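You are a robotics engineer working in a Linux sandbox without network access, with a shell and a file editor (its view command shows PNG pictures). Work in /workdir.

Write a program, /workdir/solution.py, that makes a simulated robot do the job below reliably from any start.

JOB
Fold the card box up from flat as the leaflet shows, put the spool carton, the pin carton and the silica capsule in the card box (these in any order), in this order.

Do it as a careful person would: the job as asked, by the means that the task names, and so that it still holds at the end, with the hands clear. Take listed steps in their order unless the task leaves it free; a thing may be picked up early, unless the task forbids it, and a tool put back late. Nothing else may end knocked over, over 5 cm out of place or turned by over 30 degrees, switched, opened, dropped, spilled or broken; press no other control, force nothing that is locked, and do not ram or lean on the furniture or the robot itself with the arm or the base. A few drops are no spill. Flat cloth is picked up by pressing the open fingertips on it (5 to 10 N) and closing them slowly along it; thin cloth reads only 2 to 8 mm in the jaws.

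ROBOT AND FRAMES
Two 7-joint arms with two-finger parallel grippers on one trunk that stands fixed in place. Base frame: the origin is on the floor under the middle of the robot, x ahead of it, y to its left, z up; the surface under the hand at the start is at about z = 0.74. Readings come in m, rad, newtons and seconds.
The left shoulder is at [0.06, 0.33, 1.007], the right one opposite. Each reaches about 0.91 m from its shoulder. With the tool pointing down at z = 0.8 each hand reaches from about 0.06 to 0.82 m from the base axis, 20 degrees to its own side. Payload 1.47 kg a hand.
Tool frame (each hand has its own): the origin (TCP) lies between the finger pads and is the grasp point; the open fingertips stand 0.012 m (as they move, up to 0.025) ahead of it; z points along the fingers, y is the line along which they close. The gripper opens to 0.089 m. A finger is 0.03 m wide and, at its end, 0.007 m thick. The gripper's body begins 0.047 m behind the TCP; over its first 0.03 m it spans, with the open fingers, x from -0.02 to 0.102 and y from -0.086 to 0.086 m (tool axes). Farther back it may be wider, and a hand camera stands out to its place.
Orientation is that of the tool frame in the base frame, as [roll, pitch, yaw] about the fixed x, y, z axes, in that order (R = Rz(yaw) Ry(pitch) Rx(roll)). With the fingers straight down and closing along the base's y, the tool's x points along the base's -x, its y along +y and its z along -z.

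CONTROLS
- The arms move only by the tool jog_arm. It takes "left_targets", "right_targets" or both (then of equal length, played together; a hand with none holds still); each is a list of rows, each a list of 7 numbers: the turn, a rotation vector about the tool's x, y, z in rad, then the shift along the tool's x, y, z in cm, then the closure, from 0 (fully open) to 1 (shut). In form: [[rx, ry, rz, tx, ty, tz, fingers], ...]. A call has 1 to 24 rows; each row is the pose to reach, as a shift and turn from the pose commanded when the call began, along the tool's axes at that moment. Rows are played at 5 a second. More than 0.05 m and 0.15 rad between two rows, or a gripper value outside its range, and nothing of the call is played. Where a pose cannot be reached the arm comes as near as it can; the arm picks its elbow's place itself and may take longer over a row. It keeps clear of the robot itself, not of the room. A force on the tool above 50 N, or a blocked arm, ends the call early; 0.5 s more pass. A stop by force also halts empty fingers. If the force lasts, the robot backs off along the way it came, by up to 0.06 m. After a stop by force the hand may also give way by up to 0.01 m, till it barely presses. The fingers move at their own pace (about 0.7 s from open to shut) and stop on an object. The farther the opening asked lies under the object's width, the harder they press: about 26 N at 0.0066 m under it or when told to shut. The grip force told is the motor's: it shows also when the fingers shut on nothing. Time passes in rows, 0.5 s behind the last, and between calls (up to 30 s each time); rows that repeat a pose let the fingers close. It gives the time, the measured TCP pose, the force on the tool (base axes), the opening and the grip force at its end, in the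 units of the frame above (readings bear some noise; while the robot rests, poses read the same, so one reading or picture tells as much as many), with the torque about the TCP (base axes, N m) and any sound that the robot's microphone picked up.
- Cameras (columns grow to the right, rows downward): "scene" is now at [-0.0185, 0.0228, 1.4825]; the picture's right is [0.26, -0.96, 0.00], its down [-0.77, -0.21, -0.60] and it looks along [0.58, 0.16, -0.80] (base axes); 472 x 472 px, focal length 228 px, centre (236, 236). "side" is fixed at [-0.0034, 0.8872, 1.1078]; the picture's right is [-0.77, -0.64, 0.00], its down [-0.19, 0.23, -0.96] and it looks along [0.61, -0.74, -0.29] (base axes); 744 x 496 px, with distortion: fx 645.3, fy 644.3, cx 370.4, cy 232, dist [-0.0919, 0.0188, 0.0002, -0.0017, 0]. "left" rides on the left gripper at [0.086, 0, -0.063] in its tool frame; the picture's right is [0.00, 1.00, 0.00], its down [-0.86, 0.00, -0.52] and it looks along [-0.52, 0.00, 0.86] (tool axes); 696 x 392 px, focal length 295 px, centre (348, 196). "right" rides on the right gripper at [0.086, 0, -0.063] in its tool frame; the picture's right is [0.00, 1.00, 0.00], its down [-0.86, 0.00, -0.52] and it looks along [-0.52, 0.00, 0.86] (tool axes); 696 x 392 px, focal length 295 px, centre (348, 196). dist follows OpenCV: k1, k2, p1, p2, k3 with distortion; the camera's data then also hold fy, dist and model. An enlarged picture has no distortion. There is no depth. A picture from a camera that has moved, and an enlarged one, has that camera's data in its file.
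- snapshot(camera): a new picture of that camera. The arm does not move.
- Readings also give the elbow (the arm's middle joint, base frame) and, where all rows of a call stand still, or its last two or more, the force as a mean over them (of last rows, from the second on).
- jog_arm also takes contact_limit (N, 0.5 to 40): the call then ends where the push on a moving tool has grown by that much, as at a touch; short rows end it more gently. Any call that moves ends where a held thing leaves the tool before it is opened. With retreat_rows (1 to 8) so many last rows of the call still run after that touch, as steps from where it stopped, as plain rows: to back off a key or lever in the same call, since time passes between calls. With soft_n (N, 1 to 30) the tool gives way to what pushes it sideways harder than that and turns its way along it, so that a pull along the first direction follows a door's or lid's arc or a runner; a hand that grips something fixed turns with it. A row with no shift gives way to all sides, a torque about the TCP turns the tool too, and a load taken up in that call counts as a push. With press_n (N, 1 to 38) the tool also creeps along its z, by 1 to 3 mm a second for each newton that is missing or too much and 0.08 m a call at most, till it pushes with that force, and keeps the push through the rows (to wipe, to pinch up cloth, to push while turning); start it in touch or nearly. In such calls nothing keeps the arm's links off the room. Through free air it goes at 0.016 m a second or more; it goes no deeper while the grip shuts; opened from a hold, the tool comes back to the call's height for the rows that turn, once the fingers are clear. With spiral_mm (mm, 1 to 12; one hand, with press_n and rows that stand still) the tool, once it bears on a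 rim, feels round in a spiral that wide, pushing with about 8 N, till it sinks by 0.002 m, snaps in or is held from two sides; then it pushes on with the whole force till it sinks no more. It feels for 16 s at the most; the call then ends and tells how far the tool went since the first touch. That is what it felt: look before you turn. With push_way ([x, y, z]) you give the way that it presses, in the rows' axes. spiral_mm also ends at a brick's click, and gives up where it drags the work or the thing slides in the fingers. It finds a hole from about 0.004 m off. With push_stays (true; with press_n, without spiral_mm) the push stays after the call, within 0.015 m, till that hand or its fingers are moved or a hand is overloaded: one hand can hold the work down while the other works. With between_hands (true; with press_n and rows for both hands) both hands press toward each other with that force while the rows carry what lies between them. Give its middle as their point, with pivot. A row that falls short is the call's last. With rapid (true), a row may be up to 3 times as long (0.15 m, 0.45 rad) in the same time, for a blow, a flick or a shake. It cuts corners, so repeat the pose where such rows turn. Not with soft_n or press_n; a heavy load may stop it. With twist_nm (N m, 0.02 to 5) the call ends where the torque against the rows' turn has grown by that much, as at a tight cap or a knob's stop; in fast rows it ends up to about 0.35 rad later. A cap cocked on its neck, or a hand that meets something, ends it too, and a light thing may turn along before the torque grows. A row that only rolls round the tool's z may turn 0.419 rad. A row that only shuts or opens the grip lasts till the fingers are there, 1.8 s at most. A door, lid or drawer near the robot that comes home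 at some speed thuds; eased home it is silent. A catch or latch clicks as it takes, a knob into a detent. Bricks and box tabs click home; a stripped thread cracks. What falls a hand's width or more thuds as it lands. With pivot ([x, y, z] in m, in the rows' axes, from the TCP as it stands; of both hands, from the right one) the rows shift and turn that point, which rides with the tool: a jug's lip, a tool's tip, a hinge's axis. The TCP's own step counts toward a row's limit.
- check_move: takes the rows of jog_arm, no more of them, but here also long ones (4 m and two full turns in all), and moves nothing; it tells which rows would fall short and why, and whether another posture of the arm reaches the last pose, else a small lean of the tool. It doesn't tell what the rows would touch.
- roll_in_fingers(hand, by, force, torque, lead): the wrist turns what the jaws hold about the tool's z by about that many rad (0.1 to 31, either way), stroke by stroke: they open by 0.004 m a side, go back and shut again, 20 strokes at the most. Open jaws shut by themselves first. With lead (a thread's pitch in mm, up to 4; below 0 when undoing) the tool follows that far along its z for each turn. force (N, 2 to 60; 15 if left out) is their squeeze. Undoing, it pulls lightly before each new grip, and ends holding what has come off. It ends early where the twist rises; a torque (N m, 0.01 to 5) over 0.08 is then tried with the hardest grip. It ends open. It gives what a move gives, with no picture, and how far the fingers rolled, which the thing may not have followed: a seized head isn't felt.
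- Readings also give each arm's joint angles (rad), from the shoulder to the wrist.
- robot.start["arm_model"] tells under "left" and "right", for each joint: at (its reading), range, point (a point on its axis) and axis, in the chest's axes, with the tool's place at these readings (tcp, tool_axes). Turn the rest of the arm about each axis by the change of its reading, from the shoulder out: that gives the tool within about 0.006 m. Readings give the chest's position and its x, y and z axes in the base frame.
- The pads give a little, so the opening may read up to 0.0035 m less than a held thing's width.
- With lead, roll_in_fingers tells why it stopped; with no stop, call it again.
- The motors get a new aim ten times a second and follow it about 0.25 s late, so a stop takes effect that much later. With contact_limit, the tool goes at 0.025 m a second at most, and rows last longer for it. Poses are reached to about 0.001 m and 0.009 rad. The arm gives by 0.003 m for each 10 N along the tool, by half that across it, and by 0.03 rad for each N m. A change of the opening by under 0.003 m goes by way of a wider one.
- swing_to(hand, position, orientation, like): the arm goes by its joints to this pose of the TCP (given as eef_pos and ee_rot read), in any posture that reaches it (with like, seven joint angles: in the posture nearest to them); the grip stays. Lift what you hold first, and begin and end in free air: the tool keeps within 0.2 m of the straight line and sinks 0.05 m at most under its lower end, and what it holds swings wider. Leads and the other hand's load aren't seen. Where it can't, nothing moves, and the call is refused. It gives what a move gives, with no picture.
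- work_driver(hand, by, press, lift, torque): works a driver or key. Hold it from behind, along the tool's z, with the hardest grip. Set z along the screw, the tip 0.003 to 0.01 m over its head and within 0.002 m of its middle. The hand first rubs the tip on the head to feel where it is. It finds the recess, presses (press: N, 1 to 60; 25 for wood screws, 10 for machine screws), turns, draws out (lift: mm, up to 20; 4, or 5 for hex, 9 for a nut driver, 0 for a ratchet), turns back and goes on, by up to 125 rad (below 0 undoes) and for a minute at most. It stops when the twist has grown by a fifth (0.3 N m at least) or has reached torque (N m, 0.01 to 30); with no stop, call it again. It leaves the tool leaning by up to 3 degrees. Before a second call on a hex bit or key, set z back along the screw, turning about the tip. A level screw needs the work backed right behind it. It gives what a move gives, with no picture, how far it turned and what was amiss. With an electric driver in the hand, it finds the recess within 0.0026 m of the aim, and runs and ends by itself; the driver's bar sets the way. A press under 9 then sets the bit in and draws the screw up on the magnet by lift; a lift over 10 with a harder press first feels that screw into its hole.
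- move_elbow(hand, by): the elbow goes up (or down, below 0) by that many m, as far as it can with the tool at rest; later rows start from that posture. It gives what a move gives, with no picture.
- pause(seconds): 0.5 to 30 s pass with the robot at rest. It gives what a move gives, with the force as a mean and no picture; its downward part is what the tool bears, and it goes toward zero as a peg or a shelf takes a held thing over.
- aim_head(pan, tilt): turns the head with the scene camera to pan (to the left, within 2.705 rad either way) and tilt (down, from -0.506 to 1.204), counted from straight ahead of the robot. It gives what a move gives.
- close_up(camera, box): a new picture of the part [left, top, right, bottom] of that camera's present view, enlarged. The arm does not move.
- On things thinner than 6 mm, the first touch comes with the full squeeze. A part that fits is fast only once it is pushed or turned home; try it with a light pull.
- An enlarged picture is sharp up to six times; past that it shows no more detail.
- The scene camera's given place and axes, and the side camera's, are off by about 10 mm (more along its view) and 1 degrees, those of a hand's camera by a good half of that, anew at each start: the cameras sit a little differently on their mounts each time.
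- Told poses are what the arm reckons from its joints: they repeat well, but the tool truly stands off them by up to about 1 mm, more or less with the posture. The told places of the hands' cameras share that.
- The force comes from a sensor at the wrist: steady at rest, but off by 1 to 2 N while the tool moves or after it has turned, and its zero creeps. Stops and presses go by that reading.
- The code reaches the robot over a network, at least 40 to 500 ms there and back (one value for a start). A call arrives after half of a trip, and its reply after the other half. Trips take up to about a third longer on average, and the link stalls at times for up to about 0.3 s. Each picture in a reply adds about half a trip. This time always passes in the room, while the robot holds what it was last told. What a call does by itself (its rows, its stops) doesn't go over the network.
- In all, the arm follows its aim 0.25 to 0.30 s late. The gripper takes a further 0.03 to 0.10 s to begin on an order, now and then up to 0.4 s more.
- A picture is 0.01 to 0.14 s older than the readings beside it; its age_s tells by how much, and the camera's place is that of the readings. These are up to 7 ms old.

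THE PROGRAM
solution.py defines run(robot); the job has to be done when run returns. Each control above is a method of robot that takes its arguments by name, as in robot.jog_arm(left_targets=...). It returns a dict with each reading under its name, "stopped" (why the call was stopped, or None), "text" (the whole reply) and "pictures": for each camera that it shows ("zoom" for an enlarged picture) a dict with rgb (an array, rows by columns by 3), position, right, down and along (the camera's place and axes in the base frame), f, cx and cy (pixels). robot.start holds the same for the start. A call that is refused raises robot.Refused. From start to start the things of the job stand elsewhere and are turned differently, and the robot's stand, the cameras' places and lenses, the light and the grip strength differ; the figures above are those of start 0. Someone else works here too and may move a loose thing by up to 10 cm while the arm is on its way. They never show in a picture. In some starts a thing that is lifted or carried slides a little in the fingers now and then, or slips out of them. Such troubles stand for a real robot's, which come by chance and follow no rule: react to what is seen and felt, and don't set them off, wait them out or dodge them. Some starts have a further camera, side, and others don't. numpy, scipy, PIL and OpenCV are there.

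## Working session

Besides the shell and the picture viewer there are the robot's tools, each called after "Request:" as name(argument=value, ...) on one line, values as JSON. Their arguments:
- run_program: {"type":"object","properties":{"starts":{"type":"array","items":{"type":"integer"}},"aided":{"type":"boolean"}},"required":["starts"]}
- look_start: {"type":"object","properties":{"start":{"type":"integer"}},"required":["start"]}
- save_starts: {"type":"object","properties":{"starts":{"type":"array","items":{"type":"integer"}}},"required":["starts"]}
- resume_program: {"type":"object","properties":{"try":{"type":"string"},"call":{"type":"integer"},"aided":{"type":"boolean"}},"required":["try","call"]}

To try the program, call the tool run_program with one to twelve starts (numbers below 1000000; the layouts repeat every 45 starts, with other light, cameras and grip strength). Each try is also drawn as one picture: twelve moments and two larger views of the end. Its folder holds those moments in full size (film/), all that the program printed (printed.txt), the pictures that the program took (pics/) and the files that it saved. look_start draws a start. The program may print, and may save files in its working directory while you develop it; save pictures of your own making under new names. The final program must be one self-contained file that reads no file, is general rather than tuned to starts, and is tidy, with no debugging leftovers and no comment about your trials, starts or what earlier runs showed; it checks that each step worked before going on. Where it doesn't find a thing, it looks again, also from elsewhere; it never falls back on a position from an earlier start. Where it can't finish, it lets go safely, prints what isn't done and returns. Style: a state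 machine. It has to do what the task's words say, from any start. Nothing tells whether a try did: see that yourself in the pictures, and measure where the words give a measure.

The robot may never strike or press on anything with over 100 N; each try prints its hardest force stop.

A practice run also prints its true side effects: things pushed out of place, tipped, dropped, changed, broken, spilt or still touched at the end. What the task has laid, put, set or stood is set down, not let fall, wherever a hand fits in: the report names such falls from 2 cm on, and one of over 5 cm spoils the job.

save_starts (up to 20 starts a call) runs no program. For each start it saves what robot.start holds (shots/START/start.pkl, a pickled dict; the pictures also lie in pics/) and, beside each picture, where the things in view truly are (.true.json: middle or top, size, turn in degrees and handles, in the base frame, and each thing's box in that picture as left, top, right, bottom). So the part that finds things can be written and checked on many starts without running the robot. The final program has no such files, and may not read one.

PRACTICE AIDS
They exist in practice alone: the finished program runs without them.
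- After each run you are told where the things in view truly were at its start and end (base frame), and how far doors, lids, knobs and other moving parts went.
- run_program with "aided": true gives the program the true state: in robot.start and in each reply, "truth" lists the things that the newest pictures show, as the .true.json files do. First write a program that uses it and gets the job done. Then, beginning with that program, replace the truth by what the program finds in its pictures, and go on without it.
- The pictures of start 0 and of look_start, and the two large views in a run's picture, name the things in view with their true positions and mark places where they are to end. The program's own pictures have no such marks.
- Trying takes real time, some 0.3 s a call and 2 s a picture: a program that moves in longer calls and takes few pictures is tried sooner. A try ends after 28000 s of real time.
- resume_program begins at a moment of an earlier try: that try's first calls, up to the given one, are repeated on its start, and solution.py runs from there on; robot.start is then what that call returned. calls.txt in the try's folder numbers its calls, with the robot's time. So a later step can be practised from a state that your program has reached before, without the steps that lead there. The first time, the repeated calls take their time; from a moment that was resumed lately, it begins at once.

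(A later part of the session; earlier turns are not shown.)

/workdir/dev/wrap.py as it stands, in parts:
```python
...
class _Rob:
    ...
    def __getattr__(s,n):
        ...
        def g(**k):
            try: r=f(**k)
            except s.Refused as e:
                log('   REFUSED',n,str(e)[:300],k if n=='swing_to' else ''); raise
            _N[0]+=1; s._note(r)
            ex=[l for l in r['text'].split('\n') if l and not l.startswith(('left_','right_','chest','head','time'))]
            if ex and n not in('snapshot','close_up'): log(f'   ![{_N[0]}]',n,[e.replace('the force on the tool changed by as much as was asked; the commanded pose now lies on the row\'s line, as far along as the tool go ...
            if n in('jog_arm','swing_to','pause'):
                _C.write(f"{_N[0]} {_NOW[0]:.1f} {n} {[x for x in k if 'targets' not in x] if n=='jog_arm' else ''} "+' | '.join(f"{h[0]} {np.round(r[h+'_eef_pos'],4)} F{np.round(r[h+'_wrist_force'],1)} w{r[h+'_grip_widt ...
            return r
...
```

Request:
run_program(starts=[1], aided=true)

```text
start 1: the program ran to its end; ended at 770 s after 334 calls; force stops 0; side effects: none; picture: runs/021_start1/film.png
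truly, at the start (base frame, m): card box middle [0.535, -0.034, 0.741], turned 91.0 degrees; spool carton middle [0.646, 0.347, 0.756], turned 166.0 degrees; card box inside top [0.531, -0.034, 0.743], turned 91.0 degrees; pin carton middle [0.739, -0.345, 0.756], turned -10.0 degrees; silica capsule middle [0.655, -0.298, 0.757], turned -48.0 degrees; card box left inner wall middle [0.539, -0.243, 0.741], turned to 0.0 degrees (shut 90.0, open 0.0); card box left wall top middle [0.538, -0.209, 0.741], turned to 0.0 degrees (shut 90.0, open 0.0); card box left outer wall middle [0.538, -0.174, 0.741], turned to 0.0 degrees (shut 90.0, open 0.0); card box left front ear middle [0.634, -0.167, 0.741], turned to 0.0 degrees (shut 90.0, open 0.0); card box right back ear middle [0.435, 0.099, 0.741], turned to 0.0 degrees (shut 90.0, open 0.0); card box right inner wall middle [0.531, 0.175, 0.741], turned to 0.0 degrees (shut 90.0, open 0.0); card box right wall top middle [0.531, 0.141, 0.741], turned to 0.0 degrees (shut 90.0, open 0.0); card box left back ear middle [0.441, -0.17, 0.741], turned to 0.0 degrees (shut 90.0, open 0.0); card box right outer wall middle [0.532, 0.106, 0.741], turned to 0.0 degrees (shut 90.0, open 0.0); card box back wall middle [0.437, -0.036, 0.741], turned to -0.0 degrees (shut 90.0, open 0.0); card box right front ear middle [0.629, 0.103, 0.741], turned to 0.0 degrees (shut 90.0, open 0.0)
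truly, at the end (base frame, m): card box middle [0.517, 0.031, 0.741], turned -91.0 degrees; spool carton middle [0.646, 0.347, 0.756], turned 166.0 degrees; card box inside top [0.521, 0.031, 0.743], turned -91.0 degrees; pin carton middle [0.739, -0.345, 0.756], turned -10.0 degrees; silica capsule middle [0.655, -0.298, 0.757], turned -48.0 degrees; stop post middle [0.556, 0.645, 0.786], turned -90.0 degrees; round punch middle [0.556, 0.705, 0.767], turned -90.0 degrees; punch holder middle [0.556, 0.705, 0.76], turned -90.0 degrees; card box left inner wall middle [0.519, 0.208, 0.816], turned to 1.0 degrees (shut 90.0, open 0.0); card box left wall top middle [0.519, 0.185, 0.79], turned to 1.0 degrees (shut 90.0, open 0.0)
truly, parts that move: card box left inner wall turns from 90 (shut) to 0 (open) degrees: 0 at the start, 0 to 9.4 on the way, 1 at the end; card box left wall top turns from 90 (shut) to 0 (open) degrees: 0 at the start, 0 to 11 on the way, 1 at the end; card box left outer wall turns from 90 (shut) to 0 (open) degrees: 0 at the start, 0 to 90.4 on the way, 46.8 at the end; card box left front ear turns from 90 (shut) to 0 (open) degrees: 0 at the start, -54.1 to 150 on the way, 86.8 at the end; card box right back ear turns from 90 (shut) to 0 (open) degrees: 0 at the start, -56.8 to 147.6 on the way, 85.6 at the end; card box right inner wall turns from 90 (shut) to 0 (open) degrees: 0 at the start, 0 to 113 on the way, 67.7 at the end; card box right wall top turns from 90 (shut) to 0 (open) degrees: 0 at the start, 0 to 72.3 on the way, 39.7 at the end; card box left back ear turns from 90 (shut) to 0 (open) degrees: 0 at the start, -56.8 to 147.1 on the way, 84.8 at the end
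roll_end: the box does not look as it should
roll_end: the right hand shut to 34 mm instead of 10 mm
roll_end: the right hand shut to 34 mm instead of 10 mm
roll_end: the right hand shut to 34 mm instead of 10 mm
roll_end: the right hand shut to 34 mm instead of 10 mm
roll_end: the right hand shut to 34 mm instead of 10 mm
roll_end: the right hand shut to 34 mm instead of 10 mm
Gave up at 'roll_end' (last trouble: the right hand shut to 34 mm instead of 10 mm). Not done: folding the box, putting the spool carton in, putting the pin carton in, putting the silica capsule in.
```

```bash
cd /workdir; cut -c1-240 runs/021*/log.txt | head -120
```

```text
[0] t=0 STATE survey clicks 0
  [20] item spool carton [0.6492 0.3494] 75 err [3.2 2.4] -1 z0.756 tilt 0
  [21] item pin carton [ 0.7412 -0.3455] 81 err [ 2.2 -0.5] 1 z0.756 tilt 0
  [22] item silica capsule [ 0.6574 -0.2982] 60 err [ 2.4 -0.2] 0 z0.757 tilt 0
  [23] survey [0.0, 0.7, 0.3, 1.4, 2.0, 0.6, 1.4] (0.536,-0.033,1.1) err(0.8,1.5,0.1) 
  table 0.42800000000000027 -0.45499999999999974 spot 0.03529411764705883 scene [ 0.0148 -0.0005  0.0001  0.0015  0.0036  0.0055] left [ 0.0112  0.0009 -0.006   0.0004  0.007   0.0064] right [-0.0004  0.0027  0.0099  0.0001  0.0036  0.0138]
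[23] t=39 STATE make_room clicks 0
  [24] obs [0.0] 0.2s (0.536,-0.033,1.1) err(0.7,1.4,0.1) 
  [25] item spool carton [0.6487 0.3491] 76 err [2.7 2.1] -0 z0.756 tilt 0
  [26] item pin carton [ 0.7405 -0.3451] 80 err [ 1.5 -0.1] 0 z0.756 tilt 0
  [27] item silica capsule [ 0.657  -0.2981] 60 err [ 2.  -0.1] 0 z0.757 tilt 0
[27] t=39 STATE slide clicks 0
  [28] obs [0.0] 0.2s (0.536,-0.033,1.1) err(0.7,1.4,0.1) 
   ![31] jog_arm ["left joints allow a turn about the tool's z of: [4.189, -3.142]", "right joints allow a turn about the tool's z of: [3.316, -4.014]"]
  [32] obs [0.0] 0.3s (0.536,-0.033,1.0) err(0.8,1.1,-0.0) 
   ![33] jog_arm ["left joints allow a turn about the tool's z of: [4.189, -3.142]", "right joints allow a turn about the tool's z of: [3.316, -4.014]"]
   ![34] jog_arm ["left joints allow a turn about the tool's z of: [4.014, -3.316]", "right joints allow a turn about the tool's z of: [3.142, -4.189]"]
   ![35] jog_arm ["left joints allow a turn about the tool's z of: [4.014, -3.316]", "right joints allow a turn about the tool's z of: [3.142, -4.189]"]
[35] t=60 STATE slide clicks 0
  [36] obs [0.4] 0.3s (0.526,0.023,-0.2) err(0.8,1.1,0.0) 
   ![37] jog_arm ["left joints allow a turn about the tool's z of: [4.014, -3.316]", "right joints allow a turn about the tool's z of: [3.142, -4.189]"]
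  [38] obs [0.1] 0.2s (0.526,0.023,-0.2) err(0.7,1.0,0.0) 
   ![39] jog_arm ["left joints allow a turn about the tool's z of: [4.014, -3.316]", "right joints allow a turn about the tool's z of: [3.142, -4.189]"]
   ![40] jog_arm ["left joints allow a turn about the tool's z of: [4.014, -3.316]", "right joints allow a turn about the tool's z of: [3.142, -4.189]"]
   ![41] jog_arm ["left joints allow a turn about the tool's z of: [4.014, -3.316]", "right joints allow a turn about the tool's z of: [3.142, -4.189]"]
[41] t=68 STATE slide clicks 0
  [42] obs [0.2] 0.2s (0.521,0.035,-0.0) err(0.6,1.2,-0.0) 
[42] t=68 STATE fold_wall clicks 0
   ![43] jog_arm ["right joints allow a turn about the tool's z of: [2.618, -3.665]"]
   ![45] jog_arm ["left joints allow a turn about the tool's z of: [3.491, -2.793]"]
  [48] obs [1.3, 0.1] 0.4s (0.521,0.034,-0.0) err(0.8,0.5,-0.0) 
   ![51] jog_arm ["left joints allow a turn about the tool's z of: [5.585, -1.745]", "right joints allow a turn about the tool's z of: [0.524, -5.411]"]
   ![52] jog_arm ["left joints allow a turn about the tool's z of: [5.585, -1.745]"]
   ![53] jog_arm ["right joints allow a turn about the tool's z of: [0.349, -6.283]"]
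   ![55] jog_arm ["right joints allow a turn about the tool's z of: [0.524, -6.283]"]
   ![56] jog_arm ["right joints allow a turn about the tool's z of: [0.175, -6.283]"]
   ![58] jog_arm ["left joints allow a turn about the tool's z of: [5.76, -1.396]"]
  [61] obs [1.3, 0.1] 0.5s (0.525,0.034,1.4) err(0.8,0.8,-0.2) Wf=91/91 Elf=-31/-30 Erf=-30/-30
[61] t=116 STATE make_room clicks 0
  [63] obs [0.1] 0.2s (0.525,0.034,1.3) err(0.6,1.1,0.3) Wf=92/91 Elf=-30/-30 Erf=-30/-30
  [64] item spool carton [0.6487 0.3492] 76 err [2.7 2.2] -0 z0.756 tilt 0
  [65] item pin carton [ 0.7403 -0.345 ] 80 err [1.3 0. ] -0 z0.756 tilt 0
  [66] item silica capsule [ 0.657  -0.2982] -60 err [ 2.  -0.2] 0 z0.757 tilt 0
[66] t=120 STATE turn_box clicks 0
  [67] obs [0.2] 0.2s (0.524,0.034,1.3) err(0.5,1.2,0.3) Wf=93/91 Elf=-30/-30 Erf=-29/-30
   ![69] jog_arm ["left joints allow a turn about the tool's z of: [5.411, -0.873]"]
  [71] obs [0.0, 0.2] 0.2s (0.524,0.034,1.2) err(0.3,1.1,-0.3) Wf=91/91 Elf=-29/-30 Erf=-29/-30
   ![72] jog_arm ["left joints allow a turn about the tool's z of: [5.934, -1.571]"]
   ![73] jog_arm ["left joints allow a turn about the tool's z of: [5.934, -1.571]"]
   ![74] jog_arm ["left joints allow a turn about the tool's z of: [2.793, -4.363]"]
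   ![75] jog_arm ["left joints allow a turn about the tool's z of: [2.443, -4.538]"]
   ![76] jog_arm ["left joints allow a turn about the tool's z of: [2.443, -4.538]"]
   ![77] jog_arm ["left joints allow a turn about the tool's z of: [2.443, -4.189]"]
[78] t=149 STATE turn_box clicks 0
  [79] obs [0.1] 0.3s (0.521,0.037,0.2) err(0.6,1.7,0.2) Wb=90/90 Elb=-30/-30 Erb=-30/-30
[79] t=149 STATE fold_wall clicks 0
  [82] obs [2.3, 0.1] 0.4s (0.520,0.036,0.2) err(0.9,0.6,-0.1) Wb=90/90 Elb=-30/-30 Erb=-29/-30
   ![85] jog_arm ["left joints allow a turn about the tool's z of: [5.76, -1.745]", "right joints allow a turn about the tool's z of: [0.524, -5.411]"]
   ![86] jog_arm ["left joints allow a turn about the tool's z of: [5.585, -1.745]"]
   ![87] jog_arm ["right joints allow a turn about the tool's z of: [0.349, -6.283]"]
   ![89] jog_arm ["right joints allow a turn about the tool's z of: [0.524, -6.283]"]
   ![90] jog_arm ["right joints allow a turn about the tool's z of: [0.175, -6.283]"]
   ![92] jog_arm ["left joints allow a turn about the tool's z of: [5.76, -1.396]"]
  [95] obs [1.5, 0.2] 0.6s (0.526,0.034,1.4) err(0.5,0.6,0.1) Wf=91/90 Wb=89/90 Elf=-29/-28 Elb=-30/-30 Erf=-27/-28 Erb=-29/-30
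[95] t=193 STATE make_room clicks 0
  [97] obs [0.0] 0.3s (0.526,0.035,1.3) err(0.3,0.9,0.3) Wf=92/90 Wb=90/90 Elf=-28/-28 Elb=-30/-30 Erf=-28/-28 Erb=-30/-30
  [98] item spool carton [0.6487 0.3492] 76 err [2.7 2.2] -0 z0.756 tilt 0
  [99] item pin carton [ 0.7403 -0.345 ] 80 err [ 1.3 -0. ] -0 z0.756 tilt 0
  [100] item silica capsule [ 0.657  -0.2982] 0 err [ 2.  -0.2] -0 z0.757 tilt 0
[100] t=197 STATE fold_ears clicks 0
  [101] obs [0.1] 0.3s (0.526,0.035,1.4) err(0.3,0.8,0.4) Wf=92/90 Wb=90/90 Elf=-28/-28 Elb=-30/-30 Erf=-28/-28 Erb=-30/-30
   ![103] jog_arm ["left joints allow a turn about the tool's z of: [5.236, -0.873]"]
  [105] obs [3.0, 0.0] 0.3s (0.526,0.034,1.4) err(0.3,0.8,0.1) Wf=90/90 Wb=90/90 Elf=-28/-28 Elb=-30/-30 Erf=-27/-28 Erb=-31/-30
   ![106] jog_arm ["left joints allow a turn about the tool's z of: [5.934, -1.047]"]
   ![107] jog_arm ["left joints allow a turn about the tool's z of: [5.934, -1.047]"]
  [110] obs [1.7, 0.0] 0.4s (0.526,0.035,1.3) err(0.5,1.5,0.0) Wf=91/90 Wb=90/90 Elf=-27/-28 Elb=-30/-30 Erf=-28/-28 Erb=-30/-30
   ![111] jog_arm ["right joints allow a turn about the tool's z of: [3.316, -4.189]"]
   ![112] jog_arm ["right joints allow a turn about the tool's z of: [3.142, -4.189]"]
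   ![114] jog_arm ["right joints allow a turn about the tool's z of: [2.793, -3.491]"]
   ![115] jog_arm ["right joints allow a turn about the tool's z of: [3.142, -4.014]"]
   ![116] jog_arm ["right joints allow a turn about the tool's z of: [3.142, -4.014]"]
   ![118] jog_arm ["right joints allow a turn about the tool's z of: [2.967, -4.014]"]
   ![119] jog_arm ["right joints allow a turn about the tool's z of: [2.967, -3.491]"]
  [122] obs [0.8, 0.0] 0.6s (0.526,0.035,1.2) err(0.2,1.6,-0.1) Wf=90/90 Wb=90/91 Elf=-28/-28 Elb=-30/-30 Erf=88/88 Erb=50/51
[122] t=248 STATE fold_ears clicks 0
  [125] obs [0.8, 0.0] 0.3s (0.526,0.035,1.3) err(0.4,1.7,-0.0) Wf=90/90 Wb=90/91 Elf=-28/-28 Elb=-30/-30 Erf=88/88 Erb=50/51
   ![126] jog_arm ["right joints allow a turn about the tool's z of: [3.142, -4.014]"]
   ![128] jog_arm ["right joints allow a turn about the tool's z of: [2.967, -4.014]"]
   ![129] jog_arm ["right joints allow a turn about the tool's z of: [2.967, -3.491]"]
  [132] obs [0.0, 0.0] 0.6s (0.526,0.036,1.1) err(1.0,2.4,-0.1) Wf=90/90 Wb=82/81 Elf=-29/-28 Elb=-30/-29 Erf=88/88 Erb=85/86
[132] t=267 STATE fold_ears clicks 0
   ![133] jog_arm ["left joints allow a turn about the tool's z of: [5.934, -1.047]"]
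   ![134] jog_arm ["left joints allow a turn about the tool's z of: [5.061, -0.873]"]
  [136] obs [0.1] 0.3s (0.526,0.035,1.0) err(0.4,1.4,-0.3) Wf=91/90 Wb=81/81 Elf=-29/-28 Elb=-29/-29 Erf=88/88 Erb=86/86
   ![138] jog_arm ["right joints allow a turn about the tool's z of: [0.873, -5.411]"]
  [140] obs [0.1, 0.0] 0.2s (0.527,0.036,1.1) err(1.1,2.6,-0.1) Wf=91/90 Wb=81/81 Elf=-27/-28 Elb=-31/-29 Erf=88/88 Erb=86/86
   ![141] jog_arm ["right joints allow a turn about the tool's z of: [1.571, -5.934]"]
   ![142] jog_arm ["right joints allow a turn about the tool's z of: [1.571, -5.934]"]
  [145] obs [1.5, 0.2] 0.3s (0.526,0.034,1.4) err(0.5,0.2,-0.2) Wf=91/90 Wb=81/81 Elf=-29/-28 Elb=-30/-29 Erf=87/88 Erb=86/86
   ![146] jog_arm ["left joints allow a turn about the tool's z of: [4.189, -3.316]"]
   ![147] jog_arm ["left joints allow a turn about the tool's z of: [4.189, -3.316]"]
   ![149] jog_arm ["left joints allow a turn about the tool's z of: [3.316, -2.793]"]
   ![150] jog_arm ["left joints allow a turn about the tool's z of: [4.014, -3.316]"]
   ![151] jog_arm ["left joints allow a turn about the tool's z of: [4.014, -3.316]"]
   ![153] jog_arm ["left joints allow a turn about the tool's z of: [4.014, -3.316]"]
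   ![154] jog_arm ["left joints allow a turn about the tool's z of: [3.316, -2.967]"]
  [157] obs [0.0, 0.1] 0.5s (0.526,0.033,1.4) err(0.7,-0.2,-0.1) Wf=90/90 Wb=80/80 Elf=88/86 Elb=84/85 Erf=88/88 Erb=86/86
[157] t=326 STATE fold_ears clicks 0
[157] t=326 STATE raise_end clicks 0
  [160] obs [0.0, 0.0] 0.3s (0.526,0.033,1.4) err(0.6,-0.2,-0.1) Wf=90/90 Wb=80/80 Elf=88/86 Elb=84/85 Erf=88/88 Erb=86/86
   ![162] jog_arm ["left joints allow a turn about the tool's z of: [3.491, -4.014]", "right joints allow a turn about the tool's z of: [1.047, -5.934]"]
   ![163] jog_arm ["left joints allow a turn about the tool's z of: [2.443, -3.665]", "right joints allow a turn about the tool's z of: [1.571, -5.934]"]
   ![165] jog_arm ["left joints allow a turn about the tool's z of: [2.269, -3.84]"]
   ![166] jog_arm ["left joints allow a turn about the tool's z of: [2.269, -3.665]"]
  [169] obs [0.0, 0.0] 0.5s (0.526,0.033,1.3) err(0.9,-0.3,0.2) Wf=90/90 Wb=80/80 Elf=88/87 Elb=83/85 Ol=48/48 Erf=87/88 Erb=86/85
[169] t=348 STATE raise_end clicks 0
   ![170] jog_arm ["right joints allow a turn about the tool's z of: [1.571, -5.934]"]
   ![171] jog_arm ["right joints allow a turn about the tool's z of: [0.873, -5.236]"]
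  [173] obs [0.0] 0.2s (0.526,0.034,1.2) err(0.7,0.7,0.1) Wf=90/90 Wb=80/80 Elf=88/87 Elb=85/85 Ol=49/48 Erf=87/88 Erb=87/85
   ![175] jog_arm ["left joints allow a turn about the tool's z of: [5.236, -0.873]"]
```

```bash
cd /workdir; sed -i "s/'chest','head','time'))\]/'chest','head','time')) and 'joints allow' not in l]/" dev/wrap.py; grep -v 'joints allow' runs/021*/log.txt | cut -c1-200 | sed -n 56,85p; awk '$1>=48 && $1<=130' runs/021*/moves.txt | cut -c1-250
```

```text
  [160] obs [0.0, 0.0] 0.3s (0.526,0.033,1.4) err(0.6,-0.2,-0.1) Wf=90/90 Wb=80/80 Elf=88/86 Elb=84/85 Erf=88/88 Erb=86/86
  [169] obs [0.0, 0.0] 0.5s (0.526,0.033,1.3) err(0.9,-0.3,0.2) Wf=90/90 Wb=80/80 Elf=88/87 Elb=83/85 Ol=48/48 Erf=87/88 Erb=86/85
[169] t=348 STATE raise_end clicks 0
  [173] obs [0.0] 0.2s (0.526,0.034,1.2) err(0.7,0.7,0.1) Wf=90/90 Wb=80/80 Elf=88/87 Elb=85/85 Ol=49/48 Erf=87/88 Erb=87/85
  [177] obs [0.7, 0.1] 0.3s (0.526,0.033,1.1) err(-0.2,-0.0,0.0) Wf=90/90 Wb=79/80 Elf=88/87 Elb=85/85 Ol=48/48 Erf=87/88 Erb=88/85
  [182] obs [0.0, 0.0] 0.3s (0.526,0.035,0.9) err(0.9,2.5,-0.2) Wf=90/90 Wb=80/80 Elf=88/87 Elb=85/85 Ol=49/48 Erf=87/88 Erb=85/85
  [191] obs [0.0, 0.1] 0.5s (0.526,0.036,1.0) err(0.7,2.5,-0.2) Wf=91/90 Wb=80/80 Elf=89/87 Elb=85/85 Ol=49/48 Erf=88/88 Erb=85/86 Or=49/48
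[191] t=390 STATE raise_end clicks 0
[191] t=390 STATE roll_end clicks 0
  [194] obs [0.0, 0.1] 0.4s (0.526,0.035,1.0) err(0.7,2.3,-0.2) Wf=91/90 Wb=80/80 Elf=89/87 Elb=85/85 Ol=49/48 Erf=88/88 Erb=85/86 Or=49/48
  [204] obs [3.2, 11.7, 2.8, 8.9] 1.9s (0.526,0.035,1.0) err(1.5,2.4,0.0) Wf=91/90 Wb=80/84 Elf=89/87 Elb=85/85 Ol=49/47 Erf=88/88 Erb=85/86 Or=90/52 Tr=82/40 Ir=98/61
PRINT roll_end: the box does not look as it should
[208] t=426 STATE roll_end clicks 0
  [209] obs [46.3, 0.0] 0.7s (0.526,0.034,1.0) err(0.8,1.1,0.0) Wf=91/90 Wb=84/84 Elf=89/87 Elb=85/85 Ol=47/47 Erf=88/88 Erb=88/86 Or=50/52 Tr=81/40 Ir=14/61
  [213] obs [0.6, 0.0] 0.3s (0.524,0.033,0.9) err(-0.6,0.2,-0.1) Wf=91/90 Wb=83/84 Elf=89/87 Elb=85/85 Ol=47/47 Erf=88/88 Erb=88/86 Or=51/52 Tr=80/40 Ir=14/61
  [218] obs [0.0, 0.0] 0.4s (0.524,0.034,0.8) err(0.2,0.9,-0.2) Wf=91/90 Wb=84/84 Elf=90/87 Elb=85/85 Ol=47/47 Erf=88/88 Erb=88/86 Or=52/51 Tr=79/40 Ir=14/61
PRINT roll_end: the right hand shut to 34 mm instead of 10 mm
[229] t=485 STATE roll_end clicks 0
  [230] obs [0.1] 0.3s (0.524,0.034,0.9) err(0.2,0.8,-0.1) Wf=92/90 Wb=84/84 Elf=90/87 Elb=85/85 Ol=47/47 Erf=88/88 Erb=88/86 Or=50/52 Tr=55/40 Ir=43/67
  [234] obs [0.9, 0.0] 0.3s (0.524,0.033,0.9) err(-0.0,-0.2,0.1) Wf=90/90 Wb=84/84 Elf=90/87 Elb=85/85 Ol=47/47 Erf=88/88 Erb=88/86 Or=51/52 Tr=55/40 Ir=45/67
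  [239] obs [0.0, 0.0] 0.4s (0.523,0.034,0.6) err(0.7,1.4,-0.2) Wf=91/90 Wb=84/84 Elf=90/87 Elb=85/85 Ol=47/47 Erf=88/88 Erb=88/86 Or=52/52 Tr=55/40 Ir=47/66
PRINT roll_end: the right hand shut to 34 mm instead of 10 mm
[250] t=542 STATE roll_end clicks 0
  [251] obs [0.1] 0.3s (0.523,0.033,0.7) err(0.4,0.4,-0.3) Wf=92/90 Wb=85/85 Elf=90/87 Elb=85/85 Ol=47/47 Erf=88/88 Erb=88/86 Or=50/52 Tr=55/40 Ir=43/68
  [255] obs [1.7, 0.0] 0.3s (0.522,0.033,0.5) err(-0.8,-0.0,-0.2) Wf=91/90 Wb=84/85 Elf=90/87 Elb=85/85 Ol=47/47 Erf=88/88 Erb=88/86 Or=51/52 Tr=55/40 Ir=45/68
  [260] obs [0.0, 0.0] 0.2s (0.522,0.033,0.0) err(0.7,0.9,-0.5) Wf=91/90 Wb=85/85 Elf=90/87 Elb=85/85 Ol=46/47 Erf=88/88 Erb=88/86 Or=53/52 Tr=55/40 Ir=48/68
PRINT roll_end: the right hand shut to 34 mm instead of 10 mm
[271] t=599 STATE roll_end clicks 0
  [272] obs [0.2] 0.2s (0.522,0.033,0.1) err(0.7,0.9,0.1) Wf=91/90 Wb=85/85 Elf=90/87 Elb=85/85 Ol=46/47 Erf=88/88 Erb=88/86 Or=50/52 Tr=55/40 Ir=42/68
  [276] obs [0.5, 0.0] 0.2s (0.521,0.032,0.1) err(0.0,-0.2,-0.2) Wf=90/90 Wb=85/85 Elf=90/87 Elb=85/85 Ol=46/47 Erf=88/88 Erb=88/86 Or=52/52 Tr=55/40 Ir=45/68
49 79.2 swing_to  l [0.533  0.0547 0.9216] F[0.4 0.1 0.5] w0.0000 q[ 0.4  0.2 -0.   2.   0.5  0.9  1.7]
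50 83.6 swing_to  r [0.3487 0.0154 0.9007] F[ 1.9  3.5 -0.8] w0.0000 q[ 0.9 -0.2  0.   2.6 -0.8  0.3  1.7]
51 86.6 jog_arm [] l [0.5335 0.0544 0.7711] F[0.9 0.  0.6] w0.0000 q[0.4 0.5 0.1 2.  0.7 0.5 1.5] | r [0.348  0.0151 0.8006] F[ 1.9  3.7 -0.4] w0.0000 q[ 0.8  0.1  0.   2.5 -1.6  0.2  2.4]
52 88.2 jog_arm ['press_n', 'push_way', 'push_stays'] l [0.5355 0.0538 0.7706] F[-7.   3.6 25.9] w0.0000 q[0.4 0.5 0.1 2.  0.7 0.5 1.5]
53 93.7 jog_arm [] r [0.4829 0.0121 0.7915] F[-9.9 -0.5 18.3] w0.0000 q[ 0.9  0.8 -0.7  1.8 -1.9 -0.8  2.7]
54 101.5 pause  l [0.539  0.0528 0.7704] F[-1.1  1.2 26. ] w0.0000 q[0.4 0.5 0.1 2.  0.7 0.5 1.4] | r [0.4863 0.0125 0.7859] F[-1.5  3.7  7.6] w0.0000 q[ 0.9  0.8 -0.7  1.8 -1.9 -0.8  2.7]
55 104.7 jog_arm [] r [0.415  0.0122 0.8049] F[ 1.8  3.7 -0.4] w0.0000 q[ 1.1  0.4 -0.7  2.2 -1.9 -0.5  2.6]
56 106.2 jog_arm [] r [0.415  0.0119 0.91  ] F[ 2.1  3.8 -0.6] w0.0000 q[ 1.6  0.5 -1.2  2.  -2.1 -0.8  3. ]
57 111.8 swing_to  r [ 0.3308 -0.5201  0.98  ] F[ 2.4  3.7 -0.3] w0.0000 q[-0.6 -0.5 -0.   2.5 -0.   1.2 -0.6]
58 113.7 jog_arm [] l [0.533  0.0548 0.8931] F[0.8 0.  0.3] w0.0000 q[ 0.4  0.2 -0.   2.   0.5  0.8  1.7]
59 116.0 swing_to  l [0.5405 0.0341 0.9399] F[ 1.3 -0.1  0.6] w0.0000 q[ 0.5  0.3  0.   1.7 -0.   1.1  0.6]
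62 120.4 swing_to  l [0.331  0.52   0.9803] F[1.4 0.  0.6] w0.0000 q[-0.6 -0.5 -0.   2.5 -0.   1.2 -0.6]
68 127.2 swing_to  l [0.4583 0.0322 0.9095] F[1.2 0.1 0.8] w0.0000 q[ 0.6  0.2  0.   2.  -0.   1.   2.2]
69 129.4 jog_arm [] l [0.4582 0.0325 0.8803] F[ 0.9 -0.1  0.6] w0.0456 q[ 0.6  0.2  0.   2.1 -0.   0.9  2.2]
72 134.1 jog_arm [] l [0.4574 0.0326 0.7902] F[1.3 0.2 0.5] w0.0048 q[ 0.6  0.4  0.   2.1 -0.   0.6  2.2]
73 135.9 jog_arm [] l [0.4574 0.0326 0.7902] F[1.3 0.1 0.5] w0.0029 q[ 0.6  0.4  0.   2.1 -0.   0.6  2.2]
74 141.5 jog_arm [] l [0.5858 0.051  0.7971] F[1.  0.3 0.9] w0.0029 q[ 0.1  0.7  0.4  1.7 -0.3  0.9 -0.6]
75 143.1 jog_arm [] l [0.5869 0.0354 0.7902] F[1.1 0.  0.8] w0.0029 q[ 0.1  0.7  0.5  1.6 -0.4  0.9 -0.8]
76 144.7 jog_arm [] l [0.5869 0.0354 0.7901] F[1.1 0.1 0.6] w0.0348 q[ 0.1  0.7  0.5  1.6 -0.4  0.9 -0.8]
77 146.4 jog_arm [] l [0.5869 0.0355 0.9106] F[0.9 0.1 0.7] w0.0348 q[ 0.1  0.6  0.5  1.5 -0.3  1.1 -0.9]
78 149.4 swing_to  l [0.331  0.5201 0.9805] F[1.6 0.2 0.8] w0.0348 q[-0.6 -0.5 -0.   2.5 -0.   1.2 -0.6]
80 153.2 swing_to  l [0.5415 0.0382 0.9401] F[1.5 0.4 0.6] w0.0348 q[ 0.5  0.3  0.   1.7 -0.   1.1  0.6]
83 157.3 swing_to  l [0.5319 0.0555 0.9209] F[1.4 0.2 0.6] w0.0348 q[ 0.4  0.2 -0.   2.   0.5  0.8  1.7]
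84 161.7 swing_to  r [0.3479 0.0166 0.9008] F[ 1.9  3.5 -0.6] w0.0000 q[ 0.9 -0.2  0.   2.6 -0.8  0.3  1.7]
85 164.7 jog_arm [] l [0.5322 0.0563 0.7712] F[1.2 0.  0.9] w0.0000 q[0.4 0.5 0.1 2.1 0.7 0.5 1.4] | r [0.3474 0.016  0.8003] F[ 2.3  3.9 -0.6] w0.0000 q[ 0.8  0.1  0.1  2.5 -1.6  0.2  2.4]
86 166.3 jog_arm ['press_n', 'push_way', 'push_stays'] l [0.5348 0.0552 0.7704] F[-6.6  4.  26. ] w0.0000 q[0.4 0.5 0.1 2.1 0.7 0.5 1.4]
87 171.9 jog_arm [] r [0.4831 0.013  0.7915] F[-9.3 -0.2 17.6] w0.0000 q[ 0.9  0.7 -0.6  1.8 -2.  -0.8  2.7]
88 179.6 pause  l [0.539  0.0541 0.7704] F[-1.1  1.6 26.5] w0.0000 q[0.4 0.5 0.1 2.  0.7 0.5 1.4] | r [0.4868 0.0132 0.7862] F[-1.4  4.1  7.8] w0.0000 q[ 0.9  0.7 -0.6  1.8 -2.  -0.7  2.7]
89 182.0 jog_arm [] r [0.4145 0.012  0.8041] F[ 2.4  3.9 -0.2] w0.0000 q[ 1.1  0.4 -0.6  2.2 -1.9 -0.4  2.7]
90 183.6 jog_arm [] r [0.4146 0.0128 0.9102] F[ 1.9  3.9 -0.6] w0.0000 q[ 1.6  0.4 -1.2  2.  -2.2 -0.7  3.1]
91 188.7 swing_to  r [ 0.3301 -0.5207  0.9798] F[ 2.7  3.8 -0.5] w0.0000 q[-0.6 -0.5 -0.   2.5 -0.   1.2 -0.6]
92 190.5 jog_arm [] l [0.5328 0.0559 0.8922] F[ 1.1 -0.2  0.7] w0.0000 q[ 0.4  0.2 -0.   2.   0.5  0.8  1.6]
93 192.7 swing_to  l [0.5403 0.0349 0.9398] F[1.3 0.3 0.6] w0.0000 q[ 0.5  0.3  0.   1.7 -0.   1.1  0.6]
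96 196.6 swing_to  l [0.3297 0.5195 0.98  ] F[1.5 0.1 0.7] w0.0000 q[-0.6 -0.5 -0.   2.5 -0.   1.2 -0.6]
102 203.3 swing_to  l [0.4578 0.0925 0.91  ] F[1.3 0.4 0.4] w0.0000 q[ 0.4  0.   0.1  2.2 -0.   0.9  2.1]
103 204.7 jog_arm [] l [0.4583 0.0926 0.8803] F[0.9 0.6 0.7] w0.0456 q[ 0.4  0.1  0.1  2.2 -0.   0.9  2.1]
106 209.8 jog_arm [] l [0.4579 0.0927 0.7895] F[ 1.  -0.2  0.6] w0.0048 q[ 0.4  0.3  0.1  2.3 -0.1  0.6  2.2]
107 211.5 jog_arm [] l [0.4579 0.0927 0.7895] F[1.2 0.1 0.8] w0.0029 q[ 0.4  0.3  0.1  2.3 -0.1  0.6  2.2]
108 214.6 swing_to  r [ 0.539  -0.0916  0.9099] F[2.2 3.7 0. ] w0.0000 q[ 0.4  0.3  0.   1.9 -0.   1.   0.5]
111 222.1 jog_arm [] r [ 0.5042 -0.0738  0.7803] F[ 2.1  2.3 -0.2] w0.0000 q[0.4 0.4 0.1 2.  0.2 0.7 0.3]
112 223.4 jog_arm [] r [ 0.497  -0.0494  0.7805] F[ 2.9  2.5 -0.3] w0.0000 q[0.5 0.5 0.1 2.  0.2 0.7 0.4]
113 228.2 pause  l [0.4578 0.0927 0.7894] F[0.7 0.5 0.6] w0.0032 q[ 0.4  0.3  0.1  2.3 -0.1  0.6  2.2] | r [ 0.497  -0.0496  0.7804] F[ 3.1  3.4 -0.2] w0.0000 q[0.5 0.5 0.1 2.  0.2 0.7 0.4]
114 231.0 jog_arm [] r [ 0.4882 -0.1077  0.8549] F[ 2.5  3.8 -0.6] w0.0000 q[0.4 0.2 0.1 2.1 0.2 0.9 0.3]
115 236.6 jog_arm [] r [ 0.56   -0.0847  0.781 ] F[ 3.5 -0.7  1.3] w0.0000 q[0.4 0.6 0.  1.8 0.2 0.8 0.3]
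116 238.2 jog_arm [] r [ 0.5723 -0.0654  0.7812] F[  8.6 -17.7   3.2] w0.0000 q[0.4 0.6 0.  1.7 0.1 0.9 0.3]
117 242.9 pause  l [0.4569 0.1041 0.7894] F[-5.8 18.9  8.1] w0.0048 q[ 0.4  0.3  0.1  2.3 -0.1  0.6  2.2] | r [ 0.5724 -0.0652  0.7812] F[  8.7 -17.6   2.8] w0.0000 q[0.4 0.6 0.  1.7 0.1 0.9 0.3]
118 245.7 jog_arm [] r [ 0.5744 -0.105   0.8543] F[ 2.1  3.5 -0.7] w0.0000 q[0.4 0.5 0.  1.7 0.1 1.  0.3]
119 246.8 jog_arm [] r [ 0.5748 -0.1054  0.9105] F[ 2.6  3.4 -0.4] w0.0000 q[0.4 0.4 0.  1.7 0.1 1.1 0.3]
120 248.1 swing_to  r [ 0.539  -0.0903  0.9101] F[ 2.2  3.5 -0.5] w0.0000 q[ 0.5  0.3  0.   1.9 -0.   1.   0.5]
123 250.4 swing_to  r [ 0.538  -0.0896  0.91  ] F[ 2.   3.5 -0.6] w0.0000 q[ 0.5  0.3  0.   1.9 -0.   1.   0.5]
126 257.1 jog_arm [] r [ 0.5638 -0.047   0.7798] F[1.4 2.8 0.2] w0.0000 q[0.4 0.6 0.1 1.7 0.1 0.8 0.4]
127 261.8 pause  l [0.4579 0.0928 0.79  ] F[1.9 0.2 0.4] w0.0032 q[ 0.4  0.3  0.1  2.3 -0.1  0.6  2.2] | r [ 0.5639 -0.0471  0.78  ] F[ 1.1  3.6 -0.2] w0.0000 q[0.4 0.6 0.1 1.7 0.1 0.8 0.3]
128 264.6 jog_arm [] r [ 0.5745 -0.1054  0.8554] F[ 2.2  3.6 -0.3] w0.0000 q[0.3 0.5 0.  1.7 0.1 1.  0.3]
129 265.8 jog_arm [] r [ 0.5744 -0.105   0.9107] F[ 2.2  3.8 -0.5] w0.0000 q[0.3 0.4 0.  1.7 0.1 1.1 0.3]
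130 267.1 swing_to  r [ 0.5385 -0.0894  0.9097] F[ 2.1  3.4 -0.5] w0.0000 q[ 0.4  0.3  0.   1.9 -0.   1.   0.5]
```

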